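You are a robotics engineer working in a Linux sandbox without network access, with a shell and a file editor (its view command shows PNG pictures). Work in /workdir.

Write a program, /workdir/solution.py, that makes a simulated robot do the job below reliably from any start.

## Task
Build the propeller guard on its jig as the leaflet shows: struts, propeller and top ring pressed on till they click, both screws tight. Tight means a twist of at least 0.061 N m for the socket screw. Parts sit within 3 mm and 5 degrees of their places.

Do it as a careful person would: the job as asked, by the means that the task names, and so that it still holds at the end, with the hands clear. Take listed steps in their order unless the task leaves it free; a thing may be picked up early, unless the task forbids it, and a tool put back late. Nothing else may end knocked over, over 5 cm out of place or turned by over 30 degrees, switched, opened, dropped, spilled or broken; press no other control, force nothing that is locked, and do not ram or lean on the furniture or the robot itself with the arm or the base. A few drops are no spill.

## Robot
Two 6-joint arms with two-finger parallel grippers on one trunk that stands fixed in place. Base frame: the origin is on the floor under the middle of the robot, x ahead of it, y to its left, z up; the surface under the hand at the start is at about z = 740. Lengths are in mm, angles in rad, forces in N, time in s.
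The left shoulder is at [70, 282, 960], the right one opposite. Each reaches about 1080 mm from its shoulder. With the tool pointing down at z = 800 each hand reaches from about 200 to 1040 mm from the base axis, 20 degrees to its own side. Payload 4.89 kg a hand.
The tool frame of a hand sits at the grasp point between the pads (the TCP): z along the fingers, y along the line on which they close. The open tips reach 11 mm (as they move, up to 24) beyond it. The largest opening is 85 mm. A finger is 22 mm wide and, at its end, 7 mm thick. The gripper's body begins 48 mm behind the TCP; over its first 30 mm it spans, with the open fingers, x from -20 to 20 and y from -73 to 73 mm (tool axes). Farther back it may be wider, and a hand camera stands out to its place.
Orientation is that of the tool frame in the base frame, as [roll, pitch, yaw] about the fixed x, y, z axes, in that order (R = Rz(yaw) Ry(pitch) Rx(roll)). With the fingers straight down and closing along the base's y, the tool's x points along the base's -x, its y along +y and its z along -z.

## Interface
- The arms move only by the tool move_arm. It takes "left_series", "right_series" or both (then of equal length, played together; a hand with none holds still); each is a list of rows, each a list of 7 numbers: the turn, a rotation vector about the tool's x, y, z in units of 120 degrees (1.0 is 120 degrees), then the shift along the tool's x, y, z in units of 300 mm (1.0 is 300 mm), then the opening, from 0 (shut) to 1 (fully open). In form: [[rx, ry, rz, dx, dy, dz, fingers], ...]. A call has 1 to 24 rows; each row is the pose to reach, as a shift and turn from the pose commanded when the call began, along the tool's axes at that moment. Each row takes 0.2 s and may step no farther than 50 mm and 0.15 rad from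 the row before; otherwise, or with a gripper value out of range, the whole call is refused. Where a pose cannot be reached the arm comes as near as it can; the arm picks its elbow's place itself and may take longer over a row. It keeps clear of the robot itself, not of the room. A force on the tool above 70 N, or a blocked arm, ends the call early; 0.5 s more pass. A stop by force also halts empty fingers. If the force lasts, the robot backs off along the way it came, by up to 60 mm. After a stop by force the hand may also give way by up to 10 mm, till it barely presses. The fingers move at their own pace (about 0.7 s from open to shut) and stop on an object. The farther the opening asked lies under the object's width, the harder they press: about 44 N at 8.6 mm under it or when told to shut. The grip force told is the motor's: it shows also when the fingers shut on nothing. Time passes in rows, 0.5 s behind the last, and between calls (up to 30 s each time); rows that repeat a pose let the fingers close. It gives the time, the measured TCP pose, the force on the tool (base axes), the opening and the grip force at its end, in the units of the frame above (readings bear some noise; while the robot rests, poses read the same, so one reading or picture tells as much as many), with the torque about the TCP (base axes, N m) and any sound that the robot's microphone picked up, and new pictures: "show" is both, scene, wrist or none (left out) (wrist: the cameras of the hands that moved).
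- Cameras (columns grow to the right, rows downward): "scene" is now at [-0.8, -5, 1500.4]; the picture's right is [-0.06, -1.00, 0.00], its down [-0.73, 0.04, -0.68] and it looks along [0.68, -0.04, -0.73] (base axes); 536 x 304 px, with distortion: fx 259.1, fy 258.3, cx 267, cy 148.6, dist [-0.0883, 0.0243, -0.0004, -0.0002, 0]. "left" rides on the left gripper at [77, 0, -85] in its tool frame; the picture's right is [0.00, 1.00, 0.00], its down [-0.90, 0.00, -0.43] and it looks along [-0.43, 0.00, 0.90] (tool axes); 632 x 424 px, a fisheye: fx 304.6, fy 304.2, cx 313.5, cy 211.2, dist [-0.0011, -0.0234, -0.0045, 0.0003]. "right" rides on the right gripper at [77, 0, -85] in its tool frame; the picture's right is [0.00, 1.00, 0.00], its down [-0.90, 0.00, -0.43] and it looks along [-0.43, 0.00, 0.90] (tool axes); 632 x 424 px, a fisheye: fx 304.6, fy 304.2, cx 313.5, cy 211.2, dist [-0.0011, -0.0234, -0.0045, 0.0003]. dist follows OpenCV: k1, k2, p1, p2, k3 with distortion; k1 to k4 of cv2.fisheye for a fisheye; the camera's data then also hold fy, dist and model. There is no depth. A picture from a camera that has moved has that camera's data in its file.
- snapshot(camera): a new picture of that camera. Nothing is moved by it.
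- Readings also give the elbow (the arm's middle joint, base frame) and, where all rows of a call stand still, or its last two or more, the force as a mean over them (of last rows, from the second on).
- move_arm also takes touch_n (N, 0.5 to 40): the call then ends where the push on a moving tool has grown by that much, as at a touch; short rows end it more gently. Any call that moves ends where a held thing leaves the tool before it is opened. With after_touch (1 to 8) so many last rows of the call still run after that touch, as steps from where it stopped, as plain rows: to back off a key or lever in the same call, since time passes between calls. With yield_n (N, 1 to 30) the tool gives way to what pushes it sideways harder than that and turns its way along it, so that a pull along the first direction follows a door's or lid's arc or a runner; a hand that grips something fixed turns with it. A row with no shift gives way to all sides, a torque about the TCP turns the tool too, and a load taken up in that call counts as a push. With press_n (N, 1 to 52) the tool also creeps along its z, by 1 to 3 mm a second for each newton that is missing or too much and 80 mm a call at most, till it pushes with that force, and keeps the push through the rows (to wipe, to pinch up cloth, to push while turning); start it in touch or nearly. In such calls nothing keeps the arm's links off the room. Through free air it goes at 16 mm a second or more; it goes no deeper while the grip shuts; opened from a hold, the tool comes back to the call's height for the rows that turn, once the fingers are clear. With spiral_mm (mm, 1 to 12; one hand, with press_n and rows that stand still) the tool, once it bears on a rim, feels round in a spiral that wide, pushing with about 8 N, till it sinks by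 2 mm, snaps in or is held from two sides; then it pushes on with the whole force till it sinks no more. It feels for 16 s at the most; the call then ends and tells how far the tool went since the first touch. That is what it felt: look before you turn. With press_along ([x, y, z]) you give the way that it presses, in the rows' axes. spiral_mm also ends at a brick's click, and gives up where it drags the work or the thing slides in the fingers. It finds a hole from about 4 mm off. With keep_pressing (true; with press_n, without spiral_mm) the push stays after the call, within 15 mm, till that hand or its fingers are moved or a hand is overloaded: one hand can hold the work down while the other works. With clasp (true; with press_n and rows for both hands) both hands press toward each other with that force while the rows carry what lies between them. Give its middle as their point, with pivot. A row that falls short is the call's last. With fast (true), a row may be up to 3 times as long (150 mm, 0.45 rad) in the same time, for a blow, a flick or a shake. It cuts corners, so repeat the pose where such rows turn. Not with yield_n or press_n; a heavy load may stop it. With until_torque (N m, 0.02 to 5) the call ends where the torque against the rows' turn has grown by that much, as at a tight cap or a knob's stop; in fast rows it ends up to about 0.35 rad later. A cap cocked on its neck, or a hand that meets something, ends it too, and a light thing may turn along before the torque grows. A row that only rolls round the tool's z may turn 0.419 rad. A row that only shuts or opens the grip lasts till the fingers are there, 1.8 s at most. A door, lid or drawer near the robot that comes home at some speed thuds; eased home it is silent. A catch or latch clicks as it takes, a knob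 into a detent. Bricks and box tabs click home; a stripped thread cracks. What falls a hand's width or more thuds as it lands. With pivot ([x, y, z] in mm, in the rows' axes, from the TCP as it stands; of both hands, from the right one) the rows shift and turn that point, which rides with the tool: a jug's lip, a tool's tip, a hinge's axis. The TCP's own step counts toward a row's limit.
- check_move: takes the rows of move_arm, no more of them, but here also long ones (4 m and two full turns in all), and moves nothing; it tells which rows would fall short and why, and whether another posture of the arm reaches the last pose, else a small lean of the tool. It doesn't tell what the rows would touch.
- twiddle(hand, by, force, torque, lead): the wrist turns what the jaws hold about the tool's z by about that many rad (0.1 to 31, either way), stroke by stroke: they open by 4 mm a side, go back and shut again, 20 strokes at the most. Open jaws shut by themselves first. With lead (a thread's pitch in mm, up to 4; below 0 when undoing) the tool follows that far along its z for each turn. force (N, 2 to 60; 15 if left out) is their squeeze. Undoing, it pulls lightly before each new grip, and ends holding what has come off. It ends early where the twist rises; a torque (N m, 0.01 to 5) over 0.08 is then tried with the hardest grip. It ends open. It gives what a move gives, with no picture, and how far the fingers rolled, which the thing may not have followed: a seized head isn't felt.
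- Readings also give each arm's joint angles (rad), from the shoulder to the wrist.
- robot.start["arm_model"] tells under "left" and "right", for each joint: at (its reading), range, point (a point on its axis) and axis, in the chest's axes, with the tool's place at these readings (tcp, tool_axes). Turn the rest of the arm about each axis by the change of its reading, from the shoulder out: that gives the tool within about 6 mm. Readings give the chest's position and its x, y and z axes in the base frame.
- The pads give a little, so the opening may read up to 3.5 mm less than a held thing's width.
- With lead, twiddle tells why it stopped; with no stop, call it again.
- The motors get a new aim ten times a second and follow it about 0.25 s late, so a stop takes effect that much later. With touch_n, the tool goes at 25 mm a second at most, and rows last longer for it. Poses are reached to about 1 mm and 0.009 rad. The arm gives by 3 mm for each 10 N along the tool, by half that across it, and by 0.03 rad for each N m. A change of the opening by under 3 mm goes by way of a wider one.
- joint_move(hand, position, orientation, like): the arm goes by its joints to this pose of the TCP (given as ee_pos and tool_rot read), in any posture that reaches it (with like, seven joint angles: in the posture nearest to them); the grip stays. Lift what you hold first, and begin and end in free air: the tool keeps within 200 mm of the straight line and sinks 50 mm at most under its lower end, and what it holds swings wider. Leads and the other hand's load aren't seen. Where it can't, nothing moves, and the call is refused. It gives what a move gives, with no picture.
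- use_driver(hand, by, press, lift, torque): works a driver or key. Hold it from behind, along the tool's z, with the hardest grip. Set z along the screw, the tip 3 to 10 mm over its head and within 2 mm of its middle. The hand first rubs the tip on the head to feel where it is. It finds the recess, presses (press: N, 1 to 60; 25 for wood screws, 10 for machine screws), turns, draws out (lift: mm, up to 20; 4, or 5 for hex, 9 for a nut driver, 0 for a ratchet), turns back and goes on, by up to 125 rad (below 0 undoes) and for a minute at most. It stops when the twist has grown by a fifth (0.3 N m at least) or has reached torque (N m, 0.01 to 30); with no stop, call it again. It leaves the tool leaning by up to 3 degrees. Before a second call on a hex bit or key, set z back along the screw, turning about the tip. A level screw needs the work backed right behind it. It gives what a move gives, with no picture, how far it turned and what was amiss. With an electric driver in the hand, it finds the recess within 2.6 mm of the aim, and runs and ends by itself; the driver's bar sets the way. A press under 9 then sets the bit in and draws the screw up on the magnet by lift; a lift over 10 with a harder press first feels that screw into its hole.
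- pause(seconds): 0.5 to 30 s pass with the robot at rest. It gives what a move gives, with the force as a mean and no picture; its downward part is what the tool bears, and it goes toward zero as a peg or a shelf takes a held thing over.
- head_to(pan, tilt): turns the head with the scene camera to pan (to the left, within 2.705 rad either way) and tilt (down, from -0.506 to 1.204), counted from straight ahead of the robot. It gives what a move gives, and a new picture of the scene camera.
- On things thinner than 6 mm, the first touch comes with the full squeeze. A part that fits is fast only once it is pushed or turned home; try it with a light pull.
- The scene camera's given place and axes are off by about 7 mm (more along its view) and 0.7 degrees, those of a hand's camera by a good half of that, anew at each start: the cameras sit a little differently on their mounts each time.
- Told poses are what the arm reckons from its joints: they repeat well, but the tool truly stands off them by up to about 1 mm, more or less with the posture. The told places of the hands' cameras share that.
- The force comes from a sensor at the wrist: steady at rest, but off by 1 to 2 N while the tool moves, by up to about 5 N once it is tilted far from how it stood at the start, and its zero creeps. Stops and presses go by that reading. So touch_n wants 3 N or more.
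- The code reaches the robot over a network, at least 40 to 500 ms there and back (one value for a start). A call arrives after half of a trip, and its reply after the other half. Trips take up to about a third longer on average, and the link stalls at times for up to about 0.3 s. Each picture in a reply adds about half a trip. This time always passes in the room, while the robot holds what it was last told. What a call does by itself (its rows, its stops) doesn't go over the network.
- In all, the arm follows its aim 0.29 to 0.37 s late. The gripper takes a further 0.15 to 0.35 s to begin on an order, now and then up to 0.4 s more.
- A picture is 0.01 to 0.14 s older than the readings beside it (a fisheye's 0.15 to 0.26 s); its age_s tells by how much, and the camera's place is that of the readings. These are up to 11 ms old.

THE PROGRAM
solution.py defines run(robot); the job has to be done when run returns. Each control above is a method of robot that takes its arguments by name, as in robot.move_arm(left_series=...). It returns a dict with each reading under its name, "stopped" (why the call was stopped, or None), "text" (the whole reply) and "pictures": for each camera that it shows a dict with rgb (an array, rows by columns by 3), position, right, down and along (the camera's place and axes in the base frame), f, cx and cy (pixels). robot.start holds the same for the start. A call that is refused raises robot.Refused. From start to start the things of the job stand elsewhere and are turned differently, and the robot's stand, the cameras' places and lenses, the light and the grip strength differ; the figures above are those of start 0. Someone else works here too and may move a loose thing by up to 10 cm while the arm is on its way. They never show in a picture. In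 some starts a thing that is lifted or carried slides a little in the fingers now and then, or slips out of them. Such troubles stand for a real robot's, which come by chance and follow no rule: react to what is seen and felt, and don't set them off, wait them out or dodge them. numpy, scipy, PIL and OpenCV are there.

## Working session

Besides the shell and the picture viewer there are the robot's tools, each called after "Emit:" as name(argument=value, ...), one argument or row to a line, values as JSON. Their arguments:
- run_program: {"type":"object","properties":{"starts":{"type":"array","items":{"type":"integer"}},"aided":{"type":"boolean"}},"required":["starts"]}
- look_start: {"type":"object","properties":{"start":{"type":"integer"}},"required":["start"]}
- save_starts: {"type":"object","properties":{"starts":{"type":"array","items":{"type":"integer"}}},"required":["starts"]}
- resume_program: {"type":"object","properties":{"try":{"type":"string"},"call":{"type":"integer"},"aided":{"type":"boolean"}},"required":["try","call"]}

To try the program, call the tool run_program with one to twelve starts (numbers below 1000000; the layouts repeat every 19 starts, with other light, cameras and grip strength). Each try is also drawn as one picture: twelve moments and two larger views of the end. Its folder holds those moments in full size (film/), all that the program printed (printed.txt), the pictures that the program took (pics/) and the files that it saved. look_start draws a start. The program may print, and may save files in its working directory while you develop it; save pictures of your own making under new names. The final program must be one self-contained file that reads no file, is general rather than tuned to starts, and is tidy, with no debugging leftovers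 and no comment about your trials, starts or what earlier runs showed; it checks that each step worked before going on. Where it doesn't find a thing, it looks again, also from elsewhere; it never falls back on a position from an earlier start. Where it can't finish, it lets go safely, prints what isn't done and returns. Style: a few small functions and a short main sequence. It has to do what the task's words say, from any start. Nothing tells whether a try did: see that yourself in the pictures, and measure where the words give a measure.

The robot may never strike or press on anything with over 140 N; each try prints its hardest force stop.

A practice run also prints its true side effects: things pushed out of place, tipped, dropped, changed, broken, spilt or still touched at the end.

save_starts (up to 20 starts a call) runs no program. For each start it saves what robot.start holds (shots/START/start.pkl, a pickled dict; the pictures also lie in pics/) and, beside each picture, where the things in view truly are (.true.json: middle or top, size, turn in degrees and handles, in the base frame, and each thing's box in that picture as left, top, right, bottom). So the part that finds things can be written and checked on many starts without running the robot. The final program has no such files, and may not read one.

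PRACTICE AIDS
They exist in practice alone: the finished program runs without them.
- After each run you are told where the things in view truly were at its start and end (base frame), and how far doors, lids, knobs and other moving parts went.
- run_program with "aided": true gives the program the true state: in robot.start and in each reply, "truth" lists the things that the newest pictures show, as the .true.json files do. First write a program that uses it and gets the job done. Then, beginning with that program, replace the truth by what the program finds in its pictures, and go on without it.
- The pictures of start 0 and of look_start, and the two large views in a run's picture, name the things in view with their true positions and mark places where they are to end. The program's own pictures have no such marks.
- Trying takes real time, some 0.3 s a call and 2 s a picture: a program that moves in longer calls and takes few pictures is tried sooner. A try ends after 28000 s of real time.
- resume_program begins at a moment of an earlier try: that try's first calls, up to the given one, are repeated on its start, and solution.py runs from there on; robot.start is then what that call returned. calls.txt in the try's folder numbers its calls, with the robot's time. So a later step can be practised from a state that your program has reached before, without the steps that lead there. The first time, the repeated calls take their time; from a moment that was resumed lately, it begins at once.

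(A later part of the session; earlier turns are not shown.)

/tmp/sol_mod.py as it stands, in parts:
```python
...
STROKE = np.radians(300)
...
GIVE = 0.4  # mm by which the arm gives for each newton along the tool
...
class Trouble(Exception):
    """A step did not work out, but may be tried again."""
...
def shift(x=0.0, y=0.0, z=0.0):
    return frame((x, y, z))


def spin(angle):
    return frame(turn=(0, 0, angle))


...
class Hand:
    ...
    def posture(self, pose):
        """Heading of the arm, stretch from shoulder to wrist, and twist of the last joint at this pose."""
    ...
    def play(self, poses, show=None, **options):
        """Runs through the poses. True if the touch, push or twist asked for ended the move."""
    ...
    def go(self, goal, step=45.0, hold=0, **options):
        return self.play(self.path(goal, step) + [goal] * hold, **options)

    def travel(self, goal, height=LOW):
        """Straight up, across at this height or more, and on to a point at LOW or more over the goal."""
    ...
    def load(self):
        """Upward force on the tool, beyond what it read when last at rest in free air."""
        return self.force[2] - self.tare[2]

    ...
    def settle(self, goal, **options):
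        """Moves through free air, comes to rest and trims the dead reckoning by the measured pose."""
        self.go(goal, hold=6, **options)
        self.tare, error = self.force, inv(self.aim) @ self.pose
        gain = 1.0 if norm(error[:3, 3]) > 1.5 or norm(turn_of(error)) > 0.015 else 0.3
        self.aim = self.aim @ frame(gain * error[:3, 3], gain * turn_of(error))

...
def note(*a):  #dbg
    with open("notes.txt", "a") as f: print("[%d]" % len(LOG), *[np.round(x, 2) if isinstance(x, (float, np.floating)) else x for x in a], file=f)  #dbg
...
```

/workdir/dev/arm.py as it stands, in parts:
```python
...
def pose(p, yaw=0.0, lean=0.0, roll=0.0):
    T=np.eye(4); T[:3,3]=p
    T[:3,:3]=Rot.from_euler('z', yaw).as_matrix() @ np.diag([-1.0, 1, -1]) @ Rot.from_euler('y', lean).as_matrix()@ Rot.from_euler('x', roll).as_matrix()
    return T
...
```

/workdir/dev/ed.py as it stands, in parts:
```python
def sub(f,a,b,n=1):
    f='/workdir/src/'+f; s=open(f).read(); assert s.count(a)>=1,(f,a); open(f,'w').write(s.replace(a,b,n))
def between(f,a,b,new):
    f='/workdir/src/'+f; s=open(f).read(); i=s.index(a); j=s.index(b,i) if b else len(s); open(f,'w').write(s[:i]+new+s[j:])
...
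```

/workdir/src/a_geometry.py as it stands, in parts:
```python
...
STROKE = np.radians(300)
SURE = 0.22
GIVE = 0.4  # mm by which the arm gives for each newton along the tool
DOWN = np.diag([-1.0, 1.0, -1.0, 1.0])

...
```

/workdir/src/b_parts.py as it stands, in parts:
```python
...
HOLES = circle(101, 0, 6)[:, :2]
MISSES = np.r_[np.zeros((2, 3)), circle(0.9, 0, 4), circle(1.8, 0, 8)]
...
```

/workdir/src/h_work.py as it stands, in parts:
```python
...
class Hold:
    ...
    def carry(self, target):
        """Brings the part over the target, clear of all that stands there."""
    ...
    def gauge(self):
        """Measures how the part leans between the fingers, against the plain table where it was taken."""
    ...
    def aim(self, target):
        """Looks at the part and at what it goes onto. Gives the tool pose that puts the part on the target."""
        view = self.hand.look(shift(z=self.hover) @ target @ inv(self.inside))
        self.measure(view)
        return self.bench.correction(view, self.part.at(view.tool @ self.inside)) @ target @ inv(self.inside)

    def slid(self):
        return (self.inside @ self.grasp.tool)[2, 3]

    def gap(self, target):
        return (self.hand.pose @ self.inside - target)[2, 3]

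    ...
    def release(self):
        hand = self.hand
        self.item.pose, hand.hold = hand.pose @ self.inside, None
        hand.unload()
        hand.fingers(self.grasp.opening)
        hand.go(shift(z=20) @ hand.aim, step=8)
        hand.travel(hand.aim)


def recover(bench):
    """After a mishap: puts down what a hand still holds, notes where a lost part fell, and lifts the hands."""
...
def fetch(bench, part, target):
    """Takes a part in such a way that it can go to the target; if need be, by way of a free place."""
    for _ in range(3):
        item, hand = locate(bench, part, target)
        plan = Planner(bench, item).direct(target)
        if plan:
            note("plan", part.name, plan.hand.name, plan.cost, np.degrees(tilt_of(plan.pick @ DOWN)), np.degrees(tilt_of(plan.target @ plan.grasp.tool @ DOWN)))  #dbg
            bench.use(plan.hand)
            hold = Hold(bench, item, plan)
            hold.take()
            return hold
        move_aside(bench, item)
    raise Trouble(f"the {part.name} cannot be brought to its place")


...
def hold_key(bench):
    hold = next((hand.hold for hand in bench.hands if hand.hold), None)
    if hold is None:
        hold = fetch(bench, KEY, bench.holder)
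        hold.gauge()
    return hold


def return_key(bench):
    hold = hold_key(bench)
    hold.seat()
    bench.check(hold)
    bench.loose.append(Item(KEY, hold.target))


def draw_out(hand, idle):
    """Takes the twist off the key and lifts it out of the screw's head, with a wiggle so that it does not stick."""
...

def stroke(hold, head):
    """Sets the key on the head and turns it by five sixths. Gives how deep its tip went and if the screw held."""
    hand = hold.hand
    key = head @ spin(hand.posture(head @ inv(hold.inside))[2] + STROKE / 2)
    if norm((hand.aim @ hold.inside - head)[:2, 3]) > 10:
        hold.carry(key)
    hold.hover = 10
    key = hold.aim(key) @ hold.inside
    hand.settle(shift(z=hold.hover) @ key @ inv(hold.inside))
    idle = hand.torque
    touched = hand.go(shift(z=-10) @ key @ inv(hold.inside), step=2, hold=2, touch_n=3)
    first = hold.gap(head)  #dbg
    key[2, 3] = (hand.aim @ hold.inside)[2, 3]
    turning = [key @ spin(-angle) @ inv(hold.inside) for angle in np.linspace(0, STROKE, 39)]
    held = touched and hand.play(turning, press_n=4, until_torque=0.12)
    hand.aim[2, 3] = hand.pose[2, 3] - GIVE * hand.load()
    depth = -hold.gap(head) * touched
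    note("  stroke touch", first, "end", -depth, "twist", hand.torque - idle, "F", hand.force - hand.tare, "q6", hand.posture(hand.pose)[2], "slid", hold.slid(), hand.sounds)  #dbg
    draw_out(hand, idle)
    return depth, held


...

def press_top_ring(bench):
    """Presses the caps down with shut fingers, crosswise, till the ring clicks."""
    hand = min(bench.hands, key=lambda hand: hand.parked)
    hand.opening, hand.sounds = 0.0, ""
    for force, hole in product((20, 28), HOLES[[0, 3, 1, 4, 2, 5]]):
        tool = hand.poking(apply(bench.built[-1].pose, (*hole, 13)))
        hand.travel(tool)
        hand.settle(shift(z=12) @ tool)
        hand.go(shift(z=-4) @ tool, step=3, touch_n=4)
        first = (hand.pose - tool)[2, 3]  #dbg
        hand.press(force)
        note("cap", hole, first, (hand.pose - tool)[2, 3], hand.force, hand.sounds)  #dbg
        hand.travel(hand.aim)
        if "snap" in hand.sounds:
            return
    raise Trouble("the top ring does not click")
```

```bash
cd /workdir && grep -n "" runs/028_start21/notes.txt | sed -n '/hex key/,$p' | tail -105 | cut -c1-200
```

```text
99:[97] inspect hex key [ 733.49 -321.65  796.51] 0.01 0.65 2
100:[97] plan hex key right 0.23 0.01 0.0
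101:[98] take hex key [ 733.6 -322.   796.5] 0.76 [ 0.13 -0.4  -0.06]
102:[98] grip hex key 15.7 [ 0.4 -0.6 -0.7] [ 0.23  0.47 -0.1 ]
103:[100] held hex key [ 735.2 -322.8  956.2] 0.77 0.77 0.81 [0.07 0.08 0.51] [ -7.47 -36.98   2.82]
104:[101] held hex key [ 642.  -150.5  887.7] 0.77 0.77 0.82 [0.11 0.04 0.07] [-0.57 -0.38 -1.62]
105:[101] anchor middle ring [ 613.4 -150.3  798.6] 0.88 [ 0.28 -0.27  0.08] [-0.17  0.11  1.95]
106:[101]   stroke touch -0.87 end -1.57 twist -0.01 F [0.5 0.4 2.9] q6 2.6 slid 0.58 
107:[101]    out [ 0.   0.4 -0.5] -0.02
108:[102] held hex key [ 642.5 -149.9  887.4] 0.82 0.82 0.88 [ 0.13 -0.01  0.06] [ 0.41 -0.3  -0.23]
109:[102] anchor middle ring [ 613.4 -150.5  798.6] 0.91 [ 0.33 -0.39  0.09] [-0.18  0.11  2.01]
110:[102] stopped: stopped in row 3 (right hand): the torque grew by the amount asked; the commanded pose is now the measured one
111:[102]   stroke touch -1.37 end -1.89 twist 0.01 F [ 0.5 -0.2  1.3] q6 -2.59 slid 0.57 
112:[102]    out [ 0.5  0.2 -0.3] -0.02
113:[103] held hex key [ 643.2 -150.   887.5] 0.77 0.77 0.88 [ 0.12 -0.04  0.06] [ 0.51 -0.26 -0.74]
114:[103] anchor middle ring [ 613.5 -150.2  798.5] 0.91 [ 0.47 -0.1   0.05] [-0.15  0.02  1.17]
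115:[103]   stroke touch -1.47 end -2.37 twist 0.0 F [-0.7  0.2  5.2] q6 2.61 slid 0.58 
116:[103]    out [0.1 0.2 0.1] -0.01
117:[104] held hex key [ 643.2 -150.2  888.1] 0.74 0.74 0.84 [ 0.13 -0.11  0.08] [ 0.88 -0.14  0.27]
118:[104] anchor middle ring [ 613.5 -150.4  798.6] 0.92 [ 0.39 -0.32  0.09] [-0.24  0.14  1.33]
119:[104]   stroke touch -2.09 end -2.98 twist 0.01 F [-1.4 -1.1  4.9] q6 2.61 slid 0.59 
120:[104]    out [ 0.1  0.1 -0.2] 0.0
121:[105] held hex key [ 642.6 -150.2  888.3] 0.72 0.72 0.89 [ 0.1  -0.11  0.01] [ 0.86 -0.42 -0.33]
122:[105] anchor middle ring [ 613.4 -150.1  798.6] 0.91 [ 0.3  -0.06  0.07] [-0.21  0.08  0.7 ]
123:[105]   stroke touch -2.92 end -3.42 twist 0.02 F [ 0.8 -0.4  4.8] q6 2.62 slid 0.53 
124:[105]    out [-0.2 -0.5 -0.4] -0.03
125:[106] held hex key [ 643.4 -150.   888.2] 0.79 0.79 0.85 [ 0.12 -0.08  0.02] [ 0.85 -0.21  0.49]
126:[106] anchor middle ring [ 613.4 -150.1  798.6] 0.91 [ 0.37 -0.06  0.09] [-0.15  0.12  1.3 ]
127:[106]   stroke touch -3.33 end -7.13 twist 0.01 F [-2.  -1.8  2.1] q6 2.61 slid 0.54 
128:[106]    out [-0.3 -0.3 -0.8] 0.0
129:[107] held hex key [ 643.3 -149.9  886.8] 0.51 0.51 0.85 [ 0.03 -0.2  -0.46] [ 1.14 -0.44  0.03]
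130:[107] anchor middle ring [ 613.9 -149.4  798.6] 0.91 [0.8  0.68 0.08] [-0.08  0.05 -0.54]
131:[107] stopped: stopped in row 22 (right hand): the torque grew by the amount asked; the commanded pose is now the measured one
132:[107]   stroke touch -3.35 end -7.31 twist -0.02 F [0.6 0.6 1.4] q6 0.03 slid 0.06 
133:[107]    out [ 0.4  0.3 -0.7] 0.0
134:[108] held hex key [ 584.3 -150.4  887.7] 0.69 0.69 0.9 [ 0.05 -0.02 -0.09] [ 0.66 -0.21  0.39]
135:[108] anchor middle ring [ 613.9 -149.5  798.6] 0.9 [0.82 0.57 0.13] [ 0.13 -0.03 -0.6 ]
136:[108]   stroke touch -0.93 end -1.72 twist 0.0 F [-0.1 -0.8  4.8] q6 2.61 slid 0.43 
137:[108]    out [-0.4 -0.6 -0.6] -0.03
138:[109] held hex key [ 584.5 -150.1  888. ] 0.65 0.65 0.89 [ 0.04 -0.03 -0.11] [ 0.79 -0.14  1.69]
139:[109] anchor middle ring [ 613.6 -149.7  798.6] 0.9 [0.52 0.35 0.1 ] [-0.04  0.08  1.  ]
140:[109]   stroke touch -1.6 end -5.2 twist 0.0 F [-1.1 -1.3  3.2] q6 2.61 slid 0.41 
141:[109]    out [ 0.3 -0.4 -0.8] -0.01
142:[110] held hex key [ 584.7 -149.8  887.1] 0.72 0.72 0.89 [ 0.04 -0.05 -0.1 ] [ 1.11 -0.14  1.91]
143:[110] anchor middle ring [ 613.8 -149.7  798.6] 0.89 [0.68 0.39 0.11] [0.06 0.02 0.47]
144:[110]   stroke touch -2.01 end -5.71 twist 0.0 F [-1.9 -1.6  4.9] q6 2.61 slid 0.42 
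145:[110]    out [ 0.5 -0.2  0. ] -0.02
146:[111] held hex key [ 585.2 -149.4  887.9] 0.75 0.75 0.91 [ 0.05 -0.01 -0.25] [ 0.73 -0.33  1.94]
147:[111] anchor middle ring [ 613.9 -149.6  798.6] 0.89 [0.79 0.44 0.08] [ 0.01  0.   -0.7 ]
148:[111] stopped: stopped in row 4 (right hand): the torque grew by the amount asked; the commanded pose is now the measured one
149:[111]   stroke touch -2.46 end -2.9 twist 0.0 F [ 0.1 -0.6  1.1] q6 -2.49 slid 0.27 
150:[111]    out [-0.1 -0.7  0. ] -0.01
151:[112] held hex key [ 585.6 -150.5  887.5] 0.67 0.67 0.91 [ 0.07 -0.01 -0.06] [ 0.68 -0.11  2.11]
152:[112] anchor middle ring [ 613.6 -149.7  798.6] 0.91 [0.57 0.34 0.08] [-0.06  0.08 -0.86]
153:[112]   stroke touch -2.55 end -6.25 twist 0.01 F [-1.5 -0.1  5.5] q6 2.61 slid 0.45 
154:[112]    out [ 0.2 -0.1  0. ] -0.02
155:[113] held hex key [ 584.9 -149.8  887.7] 0.69 0.69 0.86 [ 0.05 -0.01 -0.26] [ 0.68 -0.26  1.28]
156:[113] anchor middle ring [ 613.8 -149.7  798.6] 0.89 [0.76 0.42 0.11] [0.01 0.03 0.13]
157:[113]   stroke touch -3.15 end -6.55 twist 0.01 F [-2.1 -1.7  6.3] q6 2.61 slid 0.26 
158:[113]    out [-0.1 -0.6 -0.5] 0.0
159:[114] held hex key [ 584.9 -149.5  888.2] 0.72 0.72 0.89 [ 0.04 -0.1  -0.24] [ 0.86 -0.36  3.55]
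160:[114] anchor middle ring [ 613.7 -149.5  798.6] 0.91 [0.58 0.6  0.09] [ 0.07  0.06 -1.13]
161:[114] stopped: stopped in row 17 (right hand): the torque grew by the amount asked; the commanded pose is now the measured one
162:[114]   stroke touch -4.77 end -7.71 twist 0.01 F [ 0.  -0.8  0.6] q6 2.32 slid 0.27 
163:[114]    out [-0.1 -0.4 -0.5] 0.01
164:[115] held hex key [ 734.6 -322.   811.4] 0.45 0.45 0.59 [-0.03  0.07 -0.46] [-0.2  -0.26 -2.01]
165:[115] anchor middle ring [ 613.9 -149.3  798.5] 0.99 [ 0.86  0.81 -0.03] [ 0.17 -0.04  1.61]
166:[115] touch hex key True -0.65 [ 0.3 -0.4 -0.3] 
167:[117] shows hex key [ 733.2 -322.   796.6] 0.7 [-2.38 -0.34  0.17] [-43.14  -2.87   6.11]
168:[119] inspect propeller [ 386.42 -327.82  749.31] 0.21 0.89 2
169:[119] plan propeller left 1.13 0.21 0.0
170:[120] take propeller [ 386.5 -327.4  749.7] 0.84 [0.12 0.45 0.37]
171:[120] grip propeller 19.9 [ 0.9 -0.5  0.1] [-0.47  0.13 -0.02]
172:[121] held propeller [ 612.2 -149.6  869.3] 0.7 0.7 0.8 [ 0.36  0.2  -0.33] [-0.26  0.83  4.01]
173:[121] anchor middle ring [ 613.8 -149.   798.8] 0.89 [0.69 1.07 0.25] [-0.18 -0.1   3.37]
174:[121] touch propeller True 1.03 [ 0.7 -0.4  0.7] heard: snap
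175:[123] shows propeller [ 613.5 -149.1  849.1] 0.87 [0.43 1.03 0.46] [-1.92  0.2   0.45]
176:[125] inspect top ring [ 640.39 -538.1   746.78] 0.03 0.85 2
177:[125] plan top ring right 5.04 0.03 0.0
178:[126] take top ring [ 640.3 -538.1  746.8] 0.95 [-0.04 -0.02 -0.01]
179:[126] grip top ring 16.1 [-0.6 -0.5 -0.9] [-0.2   0.02 -0.32]
180:[127] held top ring [ 612.  -150.   880.3] 0.77 0.77 0.77 [0.02 0.05 0.29] [ 0.33  0.38 -1.6 ]
181:[127] anchor middle ring [ 613.3 -149.5  798.5] 0.95 [0.25 0.55 0.04] [-0.1  -0.31 -0.19]
182:[127] touch top ring True 0.51 [-1.1 -1.1 -0.1] 
183:[129] shows top ring [ 613.6 -149.6  861.1] 0.83 [0.53 0.5  1.55] [-0.28  0.62 -0.69]
184:[129] cap [101.   0.] 0.2 -0.5 [-5.1 -3.3 21.7] 
185:[129] cap [-101.    0.] 0.2 -0.3 [-5.2 -1.2 18.6] 
186:[129] cap [50.5  87.47] 0.2 -0.5 [-4.5  0.7 19.1] heard: snap
```

```bash
cd /workdir && ls runs/028_start23 runs/028_start23/film; cat dev/pics.py; cat dev/off.py; cat dev/ed.py; cat dev/build.py
```

```text
runs/028_start23:
calls.txt
film
film.png
fits.pkl
log.pkl
notes.txt
pics
printed.txt
solution.py

runs/028_start23/film:
00_0s.png
01_39s.png
02_93s.png
03_166s.png
04_234s.png
05_372s.png
06_516s.png
07_791s.png
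08_929s.png
09_1086s.png
10_1338s.png
11_1536s.png
import sys
from off import *
run=sys.argv[1]; L=load(f'/workdir/runs/{run}/log.pkl'); ks=[int(a) for a in sys.argv[2:] if a.isdigit()]
F=load(f'/workdir/runs/{run}/fits.pkl') if 'fits' in sys.argv or 'crop' in sys.argv else []
PARTS={p.name:p for p in [*KIT,LOWER_RING]}
ims=[]
for k in ks:
    d=L[k]; im=d['rgb'].copy(); v=mkview(d)
    fs=[f for f in F if k in f[3]]
    if 'crop' in sys.argv:
        ims+=[overlay(v,PARTS[f[1]].at(f[2]),420) for f in fs if f[0] not in ('anchor','identify')]; continue
    for f in fs:
        for u in v.outline(PARTS[f[1]].at(f[2]),v.cover([]))[1]: cv2.circle(im,tuple(np.round(u).astype(int)),0,(255,0,0),-1)
    cv2.putText(im,str(k),(5,20),0,0.7,(255,255,0),2); ims.append(im)
tile(ims,cols=2 if 'crop' not in sys.argv else 3)
import sys,os; sys.path.insert(0,'/workdir/dev')
from build import source
from logs import load
from types import SimpleNamespace as NS
open('/tmp/sol_mod.py','w').write(source()); sys.path.insert(0,'/tmp')
from sol_mod import *
def mkview(d,mount=None):
    v=View(d,NS(pose=d['pose'],mount=d['mount'] if mount is None else mount,width=d['width'])); v.d=d; return v
def overlay(view,pieces,size=400,gamma=0.8,others=(),pad=15):
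    P,uv,nr=view.outline(pieces,view.cover(others))
    allp=view.project(np.concatenate(pieces)); h,w=view.blind.shape
    x0,y0=np.clip(allp.min(0)-pad,0,[w-20,h-20]).astype(int); x1,y1=np.clip(allp.max(0)+pad,20,[w,h]).astype(int)
    im=(255*(view.d['rgb'][y0:y1,x0:x1]/255.)**gamma).astype(np.uint8); sc=size/max(im.shape[:2])
    im=cv2.resize(im,None,fx=sc,fy=sc,interpolation=cv2.INTER_CUBIC)
    for u in uv: cv2.circle(im,tuple(np.round(((u-[x0,y0]+0.5)*sc-0.5)*8).astype(int)),7,(255,0,0),-1,cv2.LINE_AA,3)
    return im
def tile(ims,out='/tmp/m.png',cols=4):
    h=max(i.shape[0] for i in ims);w=max(i.shape[1] for i in ims)
    W=np.zeros((h*((len(ims)+cols-1)//cols),w*cols,3),np.uint8)
    for k,i in enumerate(ims): W[(k//cols)*h:(k//cols)*h+i.shape[0],(k%cols)*w:(k%cols)*w+i.shape[1]]=i
    cv2.imwrite(out,W[...,::-1])
def sub(f,a,b,n=1):
    f='/workdir/src/'+f; s=open(f).read(); assert s.count(a)>=1,(f,a); open(f,'w').write(s.replace(a,b,n))
def between(f,a,b,new):
    f='/workdir/src/'+f; s=open(f).read(); i=s.index(a); j=s.index(b,i) if b else len(s); open(f,'w').write(s[:i]+new+s[j:])
A,B,C,E,F,G,H,Z='a_geometry.py b_parts.py c_sight.py e_hand.py f_bench.py g_plan.py h_work.py z_main.py'.split()
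import glob,sys
def source(final=False, skip=()):
    s=''.join(open(f).read() for f in sorted(glob.glob('/workdir/src/*.py')) if not any(k in f for k in skip))
    if final: s=''.join(l for l in s.splitlines(True) if not l.rstrip().endswith('#dbg')).rstrip()+'\n'
    return s
if __name__=='__main__':
    open('/workdir/solution.py','w').write(source('final' in sys.argv))
```

```bash
cd /workdir/dev && cat > /tmp/e1.py <<'EOF'
from ed import *
between(H,'def stroke(hold, head):','def press_top_ring','''def turn_key(hold, key, start, end, **options):
    """Turns the key about its shaft under a light push. The angles count from the pose `key`."""
    key = shift(z=(hold.hand.aim @ hold.inside - key)[2, 3]) @ key
    angles = np.r_[np.linspace(start, end, int((end - start) / 0.14) + 2)[1:], end, end]
    return hold.hand.play([key @ spin(-angle) @ inv(hold.inside) for angle in angles], press_n=4, **options)


def stroke(hold, head):
    """Sets the key on the head and turns it by five sixths. Gives whether it sank in and the lasting twist it met."""
    hand = hold.hand
    key = head @ spin(hand.posture(head @ inv(hold.inside))[2] + STROKE / 2)
    if norm((hand.aim @ hold.inside - head)[:2, 3]) > 10:
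        hold.carry(key)
    hold.hover = 10
    key = hold.aim(key) @ hold.inside
    hand.settle(shift(z=hold.hover) @ key @ inv(hold.inside))
    idle, angle, twist = hand.torque, 0.0, 0.0
    on_head = hand.go(shift(z=-9) @ key @ inv(hold.inside), step=2, hold=2, touch_n=3)
    touch = -hold.gap(head)
    while on_head and twist < TIGHT and angle < STROKE and turn_key(hold, key, angle, STROKE, until_torque=0.1):
        angle = hand.posture(hand.aim)[2] + STROKE / 2 + 0.12
        turn_key(hold, key, angle - 0.12, angle)
        twist = hand.torque - idle
        note("   confirm", angle, twist, hold.gap(head))  #dbg
    hand.aim[2, 3] = hand.pose[2, 3] - GIVE * hand.load()
    depth = -hold.gap(head)
    note("  stroke touch", touch, "end", depth, "twist", hand.torque - idle, "F", hand.force - hand.tare, "q6", hand.posture(hand.pose)[2], "slid", hold.slid(), hand.sounds)  #dbg
    draw_out(hand, idle)
    return touch < 6.5 and depth > min(touch + 1.5, 5), twist


def tighten(bench, place):
    """Turns one screw till it is tight. Where the key does not sink into the head, it tries beside that spot."""
    head, offsets, misses = bench.jig @ place @ shift(z=21), np.r_[MISSES[1:6], MISSES[1:]], 0
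    for _ in range(26):
        hold = hold_key(bench)
        if hold.grasp.lean or hold.slid() > 9:
            return_key(bench)
            continue
        sank, twist = stroke(hold, shift(*offsets[misses % len(offsets)]) @ head)
        if twist > TIGHT:
            return
        misses += not sank
        if not sank and misses % 5 == 0:
            hold.gauge()
    raise Trouble("a screw does not get tight")


''')
sub(H,'''    hand.opening, hand.sounds = 0.0, ""
    for force, hole in product((20, 28), HOLES[[0, 3, 1, 4, 2, 5]]):
        tool''','''    for force, hole in product((20, 28), HOLES[[0, 3, 1, 4, 2, 5]]):
        if "snap" in hand.sounds:
            return
        hand.opening = 0.0
        tool''')
sub(H,'''        hand.travel(hand.aim)
        if "snap" in hand.sounds:
            return
    raise''','''        hand.travel(hand.aim)
    raise''')
sub(A,'SURE = 0.22\n','SURE = 0.22\nTIGHT = 0.12  # N m; twice the least that counts, for the noise of the sensor\n')
sub(H,'for _ in range(3):\n        try:','for _ in range(5):\n        try:')
EOF
python /tmp/e1.py && python build.py; cd ..; cat runs/028_start23/calls.txt | tail -3; ls shots | head -30
```

```text
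687 1531.8 s move_arm
688 1535.2 s move_arm
689 1536.2 s move_arm
0
1
10
11
111
12
13
130
14
149
15
16
168
17
18
187
19
2
206
21
3
35
4
5
54
6
7
73
8
9Traceback (most recent call last):
  File "/tmp/e1.py", line 1, in <module>
    from ed import *
ModuleNotFoundError: No module named 'ed'
```

```bash
cd /workdir/dev && PYTHONPATH=. python /tmp/e1.py && python build.py
```

```text
(no output)
```

Emit:
run_program(
  starts=[24,25,38],
  aided=true,
)

```text
start 24: the program ran to its end; ended at 1535 s after 551 calls; force stops 0; side effects: none; picture: runs/029_start24/film.png
truly, at the start (base frame, mm): spoked middle ring middle [733.0, 140.0, 751.0], turned -90.0 degrees; carbon arm tube middle [567.0, -112.0, 750.0], turned -90.0 degrees; motor clamp middle [581.0, -247.0, 761.0], turned -66.0 degrees; guard strut middle [593.0, 308.0, 802.0], turned -90.0 degrees; guard strut middle [593.0, 262.0, 802.0], turned -90.0 degrees; guard strut middle [593.0, 217.0, 802.0], turned -90.0 degrees; guard strut middle [593.0, 172.0, 802.0], turned -90.0 degrees; guard strut middle [593.0, 127.0, 802.0], turned -90.0 degrees; guard strut middle [593.0, 82.0, 802.0], turned -90.0 degrees; socket screw middle [877.0, 157.0, 750.0], turned -149.0 degrees; socket screw middle [546.0, 23.0, 750.0], turned -18.0 degrees; white propeller middle [675.0, -380.0, 754.0], turned 81.0 degrees; top guard ring middle [743.0, -440.0, 747.0], turned -90.0 degrees; lower guard ring middle [763.0, -100.0, 754.0], turned -90.0 degrees; red hex key middle [885.0, -272.0, 797.0], turned -90.0 degrees
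truly, at the end (base frame, mm): spoked middle ring middle [763.0, -99.0, 802.0], turned -90.0 degrees; carbon arm tube middle [763.0, -165.0, 805.0], turned -90.0 degrees; motor clamp middle [763.0, -99.0, 827.0], turned -90.0 degrees; guard strut middle [713.0, -12.0, 807.0], turned -123.0 degrees; guard strut middle [814.0, -12.0, 807.0], turned -119.0 degrees; guard strut middle [662.0, -100.0, 807.0], turned -121.0 degrees; guard strut middle [864.0, -100.0, 807.0], turned -119.0 degrees; guard strut middle [713.0, -187.0, 807.0], turned -119.0 degrees; guard strut middle [814.0, -187.0, 807.0], turned -121.0 degrees; socket screw middle [734.0, -99.0, 812.0], turned 174.0 degrees; socket screw middle [792.0, -99.0, 812.0], turned -49.0 degrees; white propeller middle [763.0, -99.0, 848.0], turned 90.0 degrees; top guard ring middle [763.0, -100.0, 859.0], turned -30.0 degrees

start 25: the program ran to its end; ended at 1649 s after 628 calls; force stops 0; side effects: none; picture: runs/029_start25/film.png
truly, at the start (base frame, mm): spoked middle ring middle [722.0, 311.0, 751.0], turned 176.0 degrees; carbon arm tube middle [487.0, -30.0, 760.0], turned -90.0 degrees; motor clamp middle [478.0, -236.0, 761.0], turned -176.0 degrees; guard strut middle [493.0, 358.0, 802.0], turned -90.0 degrees; guard strut middle [493.0, 312.0, 802.0], turned -90.0 degrees; guard strut middle [493.0, 267.0, 802.0], turned -90.0 degrees; guard strut middle [493.0, 222.0, 802.0], turned -90.0 degrees; guard strut middle [493.0, 177.0, 802.0], turned -90.0 degrees; guard strut middle [493.0, 132.0, 802.0], turned -90.0 degrees; socket screw middle [641.0, 127.0, 750.0], turned -25.0 degrees; socket screw middle [691.0, -209.0, 750.0], turned 133.0 degrees; white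 propeller middle [692.0, -369.0, 748.0], turned -127.0 degrees; top guard ring middle [640.0, -367.0, 747.0], turned -93.0 degrees; red hex key middle [785.0, -222.0, 797.0], turned -90.0 degrees; lower guard ring middle [663.0, -50.0, 754.0], turned -90.0 degrees; leaflet middle [988.0, -68.0, 873.0], turned -99.0 degrees
truly, at the end (base frame, mm): spoked middle ring middle [663.0, -50.0, 802.0], turned -90.0 degrees; carbon arm tube middle [663.0, -116.0, 805.0], turned -90.0 degrees; motor clamp middle [663.0, -50.0, 827.0], turned -90.0 degrees; guard strut middle [613.0, 37.0, 807.0], turned -143.0 degrees; guard strut middle [714.0, 37.0, 807.0], turned -119.0 degrees; guard strut middle [562.0, -50.0, 807.0], turned -121.0 degrees; guard strut middle [764.0, -50.0, 807.0], turned -123.0 degrees; guard strut middle [613.0, -138.0, 807.0], turned -125.0 degrees; guard strut middle [714.0, -138.0, 807.0], turned -126.0 degrees; socket screw middle [634.0, -50.0, 812.0], turned -80.0 degrees; socket screw middle [692.0, -50.0, 812.0], turned 121.0 degrees; white propeller middle [663.0, -50.0, 848.0], turned -90.0 degrees; top guard ring middle [663.0, -50.0, 859.0], turned -90.0 degrees
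Trying again: stopped in row 5 (left hand): the held thing left the tool; the commanded pose is now the measured one
Trying again: the hex key does not sit right

start 38: the program ran to its end; ended at 838 s after 285 calls; force stops 0; side effects: none; picture: runs/029_start38/film.png
truly, at the start (base frame, mm): spoked middle ring middle [789.0, 328.0, 751.0], turned -94.0 degrees; carbon arm tube middle [587.0, 20.0, 760.0], turned -90.0 degrees; motor clamp middle [585.0, -216.0, 761.0], turned -101.0 degrees; guard strut middle [593.0, 408.0, 802.0], turned -90.0 degrees; guard strut middle [593.0, 362.0, 802.0], turned -90.0 degrees; guard strut middle [593.0, 317.0, 802.0], turned -90.0 degrees; guard strut middle [593.0, 272.0, 802.0], turned -90.0 degrees; guard strut middle [593.0, 227.0, 802.0], turned -90.0 degrees; guard strut middle [593.0, 182.0, 802.0], turned -90.0 degrees; socket screw middle [825.0, -149.0, 750.0], turned -173.0 degrees; socket screw middle [777.0, 171.0, 750.0], turned 120.0 degrees; white propeller middle [850.0, -388.0, 755.0], turned 113.0 degrees; top guard ring middle [790.0, -344.0, 747.0], turned -81.0 degrees; lower guard ring middle [763.0, 0.0, 754.0], turned -90.0 degrees; red hex key middle [885.0, -172.0, 797.0], turned -90.0 degrees
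truly, at the end (base frame, mm): spoked middle ring middle [789.0, 328.0, 751.0], turned -94.0 degrees; carbon arm tube middle [587.0, 20.0, 760.0], turned -90.0 degrees; motor clamp middle [585.0, -216.0, 761.0], turned -101.0 degrees; guard strut middle [814.0, 87.0, 807.0], turned -120.0 degrees; guard strut middle [662.0, 0.0, 807.0], turned -131.0 degrees; guard strut middle [864.0, 0.0, 807.0], turned -116.0 degrees; guard strut middle [712.0, -87.0, 807.0], turned -120.0 degrees; guard strut middle [774.0, -66.0, 754.0], turned -64.0 degrees; guard strut middle [813.0, -87.0, 807.0], turned -121.0 degrees; socket screw middle [825.0, -149.0, 750.0], turned -173.0 degrees; socket screw middle [777.0, 171.0, 750.0], turned 120.0 degrees; white propeller middle [850.0, -388.0, 755.0], turned 113.0 degrees; top guard ring middle [790.0, -344.0, 747.0], turned -81.0 degrees
Trying again: stopped in row 2 (right hand): the held thing left the tool; the commanded pose is now the measured one
Giving up, as no strut is to be seen. Not done: fit the strut, fit the middle ring, fit the tube, fit the motor clamp, fit the screw, fit the screw, tighten the screw, tighten the screw, put the key back, fit the propeller, fit the top ring, press the top ring on
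```

```bash
cd /workdir; grep -v anchor runs/029_start38/notes.txt | tail -22 | cut -c1-200; echo; grep -B3 -A8 TROUBLE runs/029_start25/notes.txt | cut -c1-200; grep -E "stroke|confirm" runs/029_start24/notes.txt runs/029_start25/notes.txt | cut -d: -f2- | cut -c1-150
```

```text
[49] touch strut True 5.33 [ 0.8  0.5 -1.3] 
[49] stopped: stopped in row 8 (left hand): it sank and bears again, or is held from two sides; the commanded pose is now the measured one
[49] pressed -0.56 [1.  0.6 0.2] heard: snap stopped in row 8 (left hand): it sank and bears again, or is held from two sides; the commanded pose is now the measured one
[51] shows strut [863.5  -0.7 806.8] 0.89 [-0.25 -0.81 -0.16] [-1.83 -3.41 -6.43]
[53] inspect strut [593.   362.15 802.27] 0.06 0.24 2
[53] plan strut left 0.08 0.06 0.0
[54] take strut [593.1 362.4 802.2] 0.91 [ 0.06  0.31 -0.03]
[54] grip strut 8.8 [0.3 0.6 0.3] [ 0.05 -0.36 -0.01]
[55] held strut [661.5  -0.5 827.7] 0.71 0.71 0.75 [-0.08 -0.12 -0.65] [-0.51 -0.17 -0.12]
[55] touch strut True 0.55 [ 3.7 -0.1 -2.6] heard: snap
[57] shows strut [661.3  -0.4 807. ] 0.92 [-0.78 -0.38 -0.05] [ 0.29  1.01 -0.63]
[59] inspect strut [593.16 407.23 802.25] 0.14 0.46 2
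[59] plan strut left 0.02 0.14 0.0
[60] take strut [593.1 407.  802.2] 0.89 [ 0.06 -0.24 -0.05]
[60] grip strut 8.8 [0.7 0.5 0.2] [ 0.09  0.43 -0.14]
[61] held strut [813.1  87.2 822.2] 0.78 0.35 0.79 [ 0.01 -0.38  5.05] [-0.21  0.3   0.02]
[61] touch strut True 1.05 [0.4 0.8 1.2] heard: snap
[63] shows strut [813.3  87.  806.9] 0.87 [-0.04 -0.52 -0.08] [-0.19 -2.12  1.14]
[83] inspect failed strut [1032.27 -375.77  743.39]
[87] inspect failed strut [ 996.73 -366.54  744.99]
[107] inspect failed strut [ 992.74 -368.48  747.52]
[111] inspect failed strut [1018.75 -363.07  746.5 ]

[68] take middle ring [722.7 312.3 748.4] 0.91 [-0.56 -0.12  0.35]
[68] grip middle ring 72.1 [-1.4 -3.1  5. ] [ 0.3  -0.25  0.06]
[68] stopped: stopped in row 5 (left hand): the held thing left the tool; the commanded pose is now the measured one
[68] TROUBLE stopped in row 5 (left hand): the held thing left the tool; the commanded pose is now the measured one
[70] cradle -1.18
[70] cradle -0.89
[70] cradle 0.94
[70] inspect middle ring [722.71 311.79 747.83] 0.17 0.8 2
[70] plan middle ring left 0.55 0.17 0.0
[71] take middle ring [722.5 312.1 748.2] 0.92 [-0.21  0.3   0.4 ]
[71] grip middle ring 72.1 [-0.2 -0.5 -0.2] [-0.25  0.06 -0.25]
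[72] held middle ring [663.  -50.2 881.2] 0.92 0.92 0.91 [0.27 0.21 0.22] [-0.78  0.37 -2.4 ]
--
[128] anchor middle ring [662.7 -50.5 798.5] 0.83 [-0.18 -0.47 -0.  ] [ 0.05  0.06 -1.09]
[128] touch hex key True -0.63 [ 2.9 -0.6  2. ] 
[130] shows hex key [ 782.1 -221.8  796.8] 0.15 [-3.12 -1.01  0.29] [31.79 20.95 27.27]
[130] TROUBLE the hex key does not sit right
[132] inspect hex key [ 788.22 -220.27  796.5 ] 0.07 0.72 2
[132] plan hex key right 0.22 0.07 0.0
[133] take hex key [ 788.7 -221.   796.3] 0.55 [ 0.5  -0.75 -0.16]
[133] grip hex key 15.6 [-2.4 -2.2  1.1] [-0.15  0.73 -0.02]
[135] held hex key [ 788.7 -220.7  956.1] 0.91 0.91 0.9 [-0.04 -0.1  -0.04] [-9.41 13.68 -0.51]
[136] held hex key [ 784.3 -221.9  811.8] 0.59 0.59 0.68 [-0.05  0.01 -0.04] [-0.06  0.06 -0.75]
[136] anchor middle ring [662.8 -50.4 798.5] 0.85 [-0.11 -0.36 -0.01] [ 0.06  0.06 -0.75]
[136] touch hex key True 0.18 [-0.1 -1.8  2.2] 
[101]   stroke touch 1.09 end 3.99 twist 0.0 F [-0.2 -0.1  5.7] q6 2.62 slid -0.2 
[102]   stroke touch 2.36 end 5.86 twist 0.01 F [ 0.2 -0.2  4.8] q6 2.62 slid 1.47 
[103]   stroke touch 3.48 end 6.78 twist 0.02 F [-0.9 -1.4  3.3] q6 2.62 slid 1.48 
[104]   stroke touch 2.72 end 5.22 twist -0.01 F [-2.2 -1.   4.8] q6 2.62 slid -0.47 
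[105]   stroke touch 2.83 end 5.73 twist 0.03 F [-1.2 -0.2  4. ] q6 2.62 slid -0.36 
[106]    confirm 4.96 0.16 -6.32
[106]   stroke touch 4.02 end 6.32 twist 0.16 F [-0.3 -2.5  6.1] q6 2.33 slid -0.28 
[107]   stroke touch 0.53 end 3.83 twist 0.01 F [-0.4 -0.8  4.9] q6 2.63 slid -0.36 
[108]   stroke touch 1.81 end 4.11 twist -0.01 F [0.6 0.  5. ] q6 2.63 slid -0.38 
[109]   stroke touch 1.49 end 4.59 twist 0.0 F [-0.3 -0.2  2.9] q6 2.62 slid -0.4 
[110]   stroke touch 2.82 end 5.02 twist 0.01 F [-0.4  0.1  5.3] q6 2.62 slid -0.48 
[111]   stroke touch 2.95 end 5.66 twist 0.02 F [-0.1 -0.6  5.4] q6 2.62 slid -0.54 
[112]    confirm 5.27 0.16 -6.0
[112]   stroke touch 3.8 end 6.0 twist 0.16 F [-0.5 -0.7  4.1] q6 2.65 slid -0.49 
[106]   stroke touch 0.63 end 3.73 twist 0.0 F [-0.4 -0.9  3.6] q6 2.62 slid -0.47 
[107]   stroke touch 1.49 end 4.19 twist 0.03 F [-2.3 -0.2  2.1] q6 2.63 slid -0.41 
[108]   stroke touch 1.24 end 4.74 twist 0.01 F [-2.2 -0.8  3.6] q6 2.63 slid -0.56 
[109]   stroke touch 2.61 end 5.21 twist -0.02 F [-2.8 -0.6  3.7] q6 2.62 slid -0.59 
[110]   stroke touch 3.25 end 5.75 twist 0.03 F [-2.9  0.4  2.7] q6 2.62 slid -0.54 
[111]   stroke touch 2.76 end 6.17 twist 0.0 F [ 0.4 -0.2  4.6] q6 2.62 slid -0.63 
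[112]    confirm 3.14 0.17 -6.27
[112]   stroke touch 4.37 end 6.27 twist 0.17 F [-1.3 -0.1  4.9] q6 0.51 slid -0.62 
[113]   stroke touch 0.71 end 4.51 twist 0.03 F [ 0.1 -0.1  3.5] q6 2.63 slid 7.12 
[114]   stroke touch -0.27 end 3.43 twist 0.0 F [ 0.3 -0.2  2.7] q6 2.61 slid 5.73 
[115]   stroke touch 1.73 end 4.24 twist 0.0 F [0.3 0.2 4.6] q6 2.62 slid 5.74 
[116]   stroke touch 1.48 end 4.58 twist 0.02 F [ 0.2 -0.1  3.5] q6 2.62 slid 10.88 
[125]   stroke touch 2.63 end 5.03 twist -0.01 F [-0.5 -0.4  1. ] q6 2.62 slid 1.43 
[126]   stroke touch 3.58 end 7.17 twist 0.12 F [-1.3  0.1  3.4] q6 2.62 slid 7.08 
[127]    confirm 1.3 0.07 -5.33
[127]    confirm 1.45 0.18 -5.64
[127]   stroke touch 3.23 end 5.64 twist 0.18 F [-1.3 -0.2  4. ] q6 -1.19 slid 5.64 
```

```bash
cd /workdir && grep -l "left the tool" runs/*/notes.txt runs/*/printed.txt 2>/dev/null; for f in runs/02[2-9]*/notes.txt; do echo "== $f $(wc -l < $f) last: $(tail -1 $f | cut -c1-50)"; grep -B3 "stopped.*left the tool" $f | cut -c1-130; done
```

```text
runs/022_start20/notes.txt
runs/023_start20/notes.txt
runs/028_start23/notes.txt
runs/029_start25/notes.txt
runs/029_start38/notes.txt
runs/007_start0/printed.txt
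runs/022_start20/printed.txt
runs/023_start20/printed.txt
runs/028_start23/printed.txt
runs/029_start25/printed.txt
runs/029_start38/printed.txt
== runs/022_start20/notes.txt 229 last: [90] TROUBLE there is no room to take the strut
[46] plan strut left 0.08 0.03 0.0
[47] take strut [543.1 367.9 802.2] 0.92 [ 0.11  0.47 -0.05]
[47] grip strut 8.8 [0.2 0.1 0.2] [ 0.22 -0.29 -0.18]
[47] stopped: stopped in row 2 (left hand): the held thing left the tool; the commanded pose is now the measured one
[47] TROUBLE stopped in row 2 (left hand): the held thing left the tool; the commanded pose is now the measured one
== runs/023_start20/notes.txt 109 last: [543] TROUBLE no strut is to be seen
[34] plan strut right 0.04 0.25 0.0
[35] take strut [542.8 277.3 801.8] 0.87 [-0.06 -0.02 -0.08]
[35] grip strut 8.8 [0.6 0.2 0.5] [ 0.13 -0.15  0.05]
[35] stopped: stopped in row 8 (right hand): the held thing left the tool; the commanded pose is now the measured one
[35] TROUBLE stopped in row 8 (right hand): the held thing left the tool; the commanded pose is now the measured one
== runs/024_start21/notes.txt 208 last: [146] TROUBLE the tube does not go in
== runs/025_start21/notes.txt 109 last: [101] TROUBLE the hex key is not where it was
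== runs/025_start22/notes.txt 73 last: [110] TROUBLE there is no room to take the tube
== runs/025_start23/notes.txt 139 last: [111] TROUBLE the tube does not go in
== runs/026_start21/notes.txt 105 last: [147] inspect failed hex key [ 734.76 -321.93  795
== runs/026_start22/notes.txt 118 last: [153] inspect failed screw [1041.95 -433.88  743.8
== runs/026_start23/notes.txt 144 last: [125] TROUBLE the screw does not go in
== runs/027_start21/notes.txt 147 last: [111] inspect failed hex key [ 645.07 -149.83  796
== runs/027_start22/notes.txt 192 last: [120] inspect failed hex key [794.86 -99.32 796.5 
== runs/028_start21/notes.txt 186 last: [129] cap [50.5  87.47] 0.2 -0.5 [-4.5  0.7 19.1] 
== runs/028_start23/notes.txt 194 last: [121] TROUBLE the top ring does not click
[76] plan motor clamp left 0.19 0.06 0.0
[77] take motor clamp [ 484.4 -141.6  761.5] 0.75 [ 0.02 -0.05  0.16]
[77] grip motor clamp 34.8 [-2.4  1.   1.8] [-0.17  0.49  0.13]
[77] stopped: stopped in row 5 (left hand): the held thing left the tool; the commanded pose is now the measured one
[77] TROUBLE stopped in row 5 (left hand): the held thing left the tool; the commanded pose is now the measured one
== runs/029_start24/notes.txt 179 last: [130] shows top ring [763.2 -99.7 859.9] 0.85 [0.2
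== runs/029_start25/notes.txt 225 last: [152] shows top ring [662.9 -50.2 859.7] 0.81 [ 0.
[67] plan middle ring left 0.55 0.19 0.0
[68] take middle ring [722.7 312.3 748.4] 0.91 [-0.56 -0.12  0.35]
[68] grip middle ring 72.1 [-1.4 -3.1  5. ] [ 0.3  -0.25  0.06]
[68] stopped: stopped in row 5 (left hand): the held thing left the tool; the commanded pose is now the measured one
[68] TROUBLE stopped in row 5 (left hand): the held thing left the tool; the commanded pose is now the measured one
== runs/029_start38/notes.txt 58 last: [111] inspect failed strut [1018.75 -363.07  746.5
[34] plan strut right 0.03 0.14 0.0
[35] take strut [593.  227.9 802.1] 0.85 [-0.03  0.19  0.01]
[35] grip strut 8.8 [-0.2 -0.4 -0.1] [ 0.03 -0.02 -0.24]
[35] stopped: stopped in row 2 (right hand): the held thing left the tool; the commanded pose is now the measured one
[35] TROUBLE stopped in row 2 (right hand): the held thing left the tool; the commanded pose is now the measured one
```

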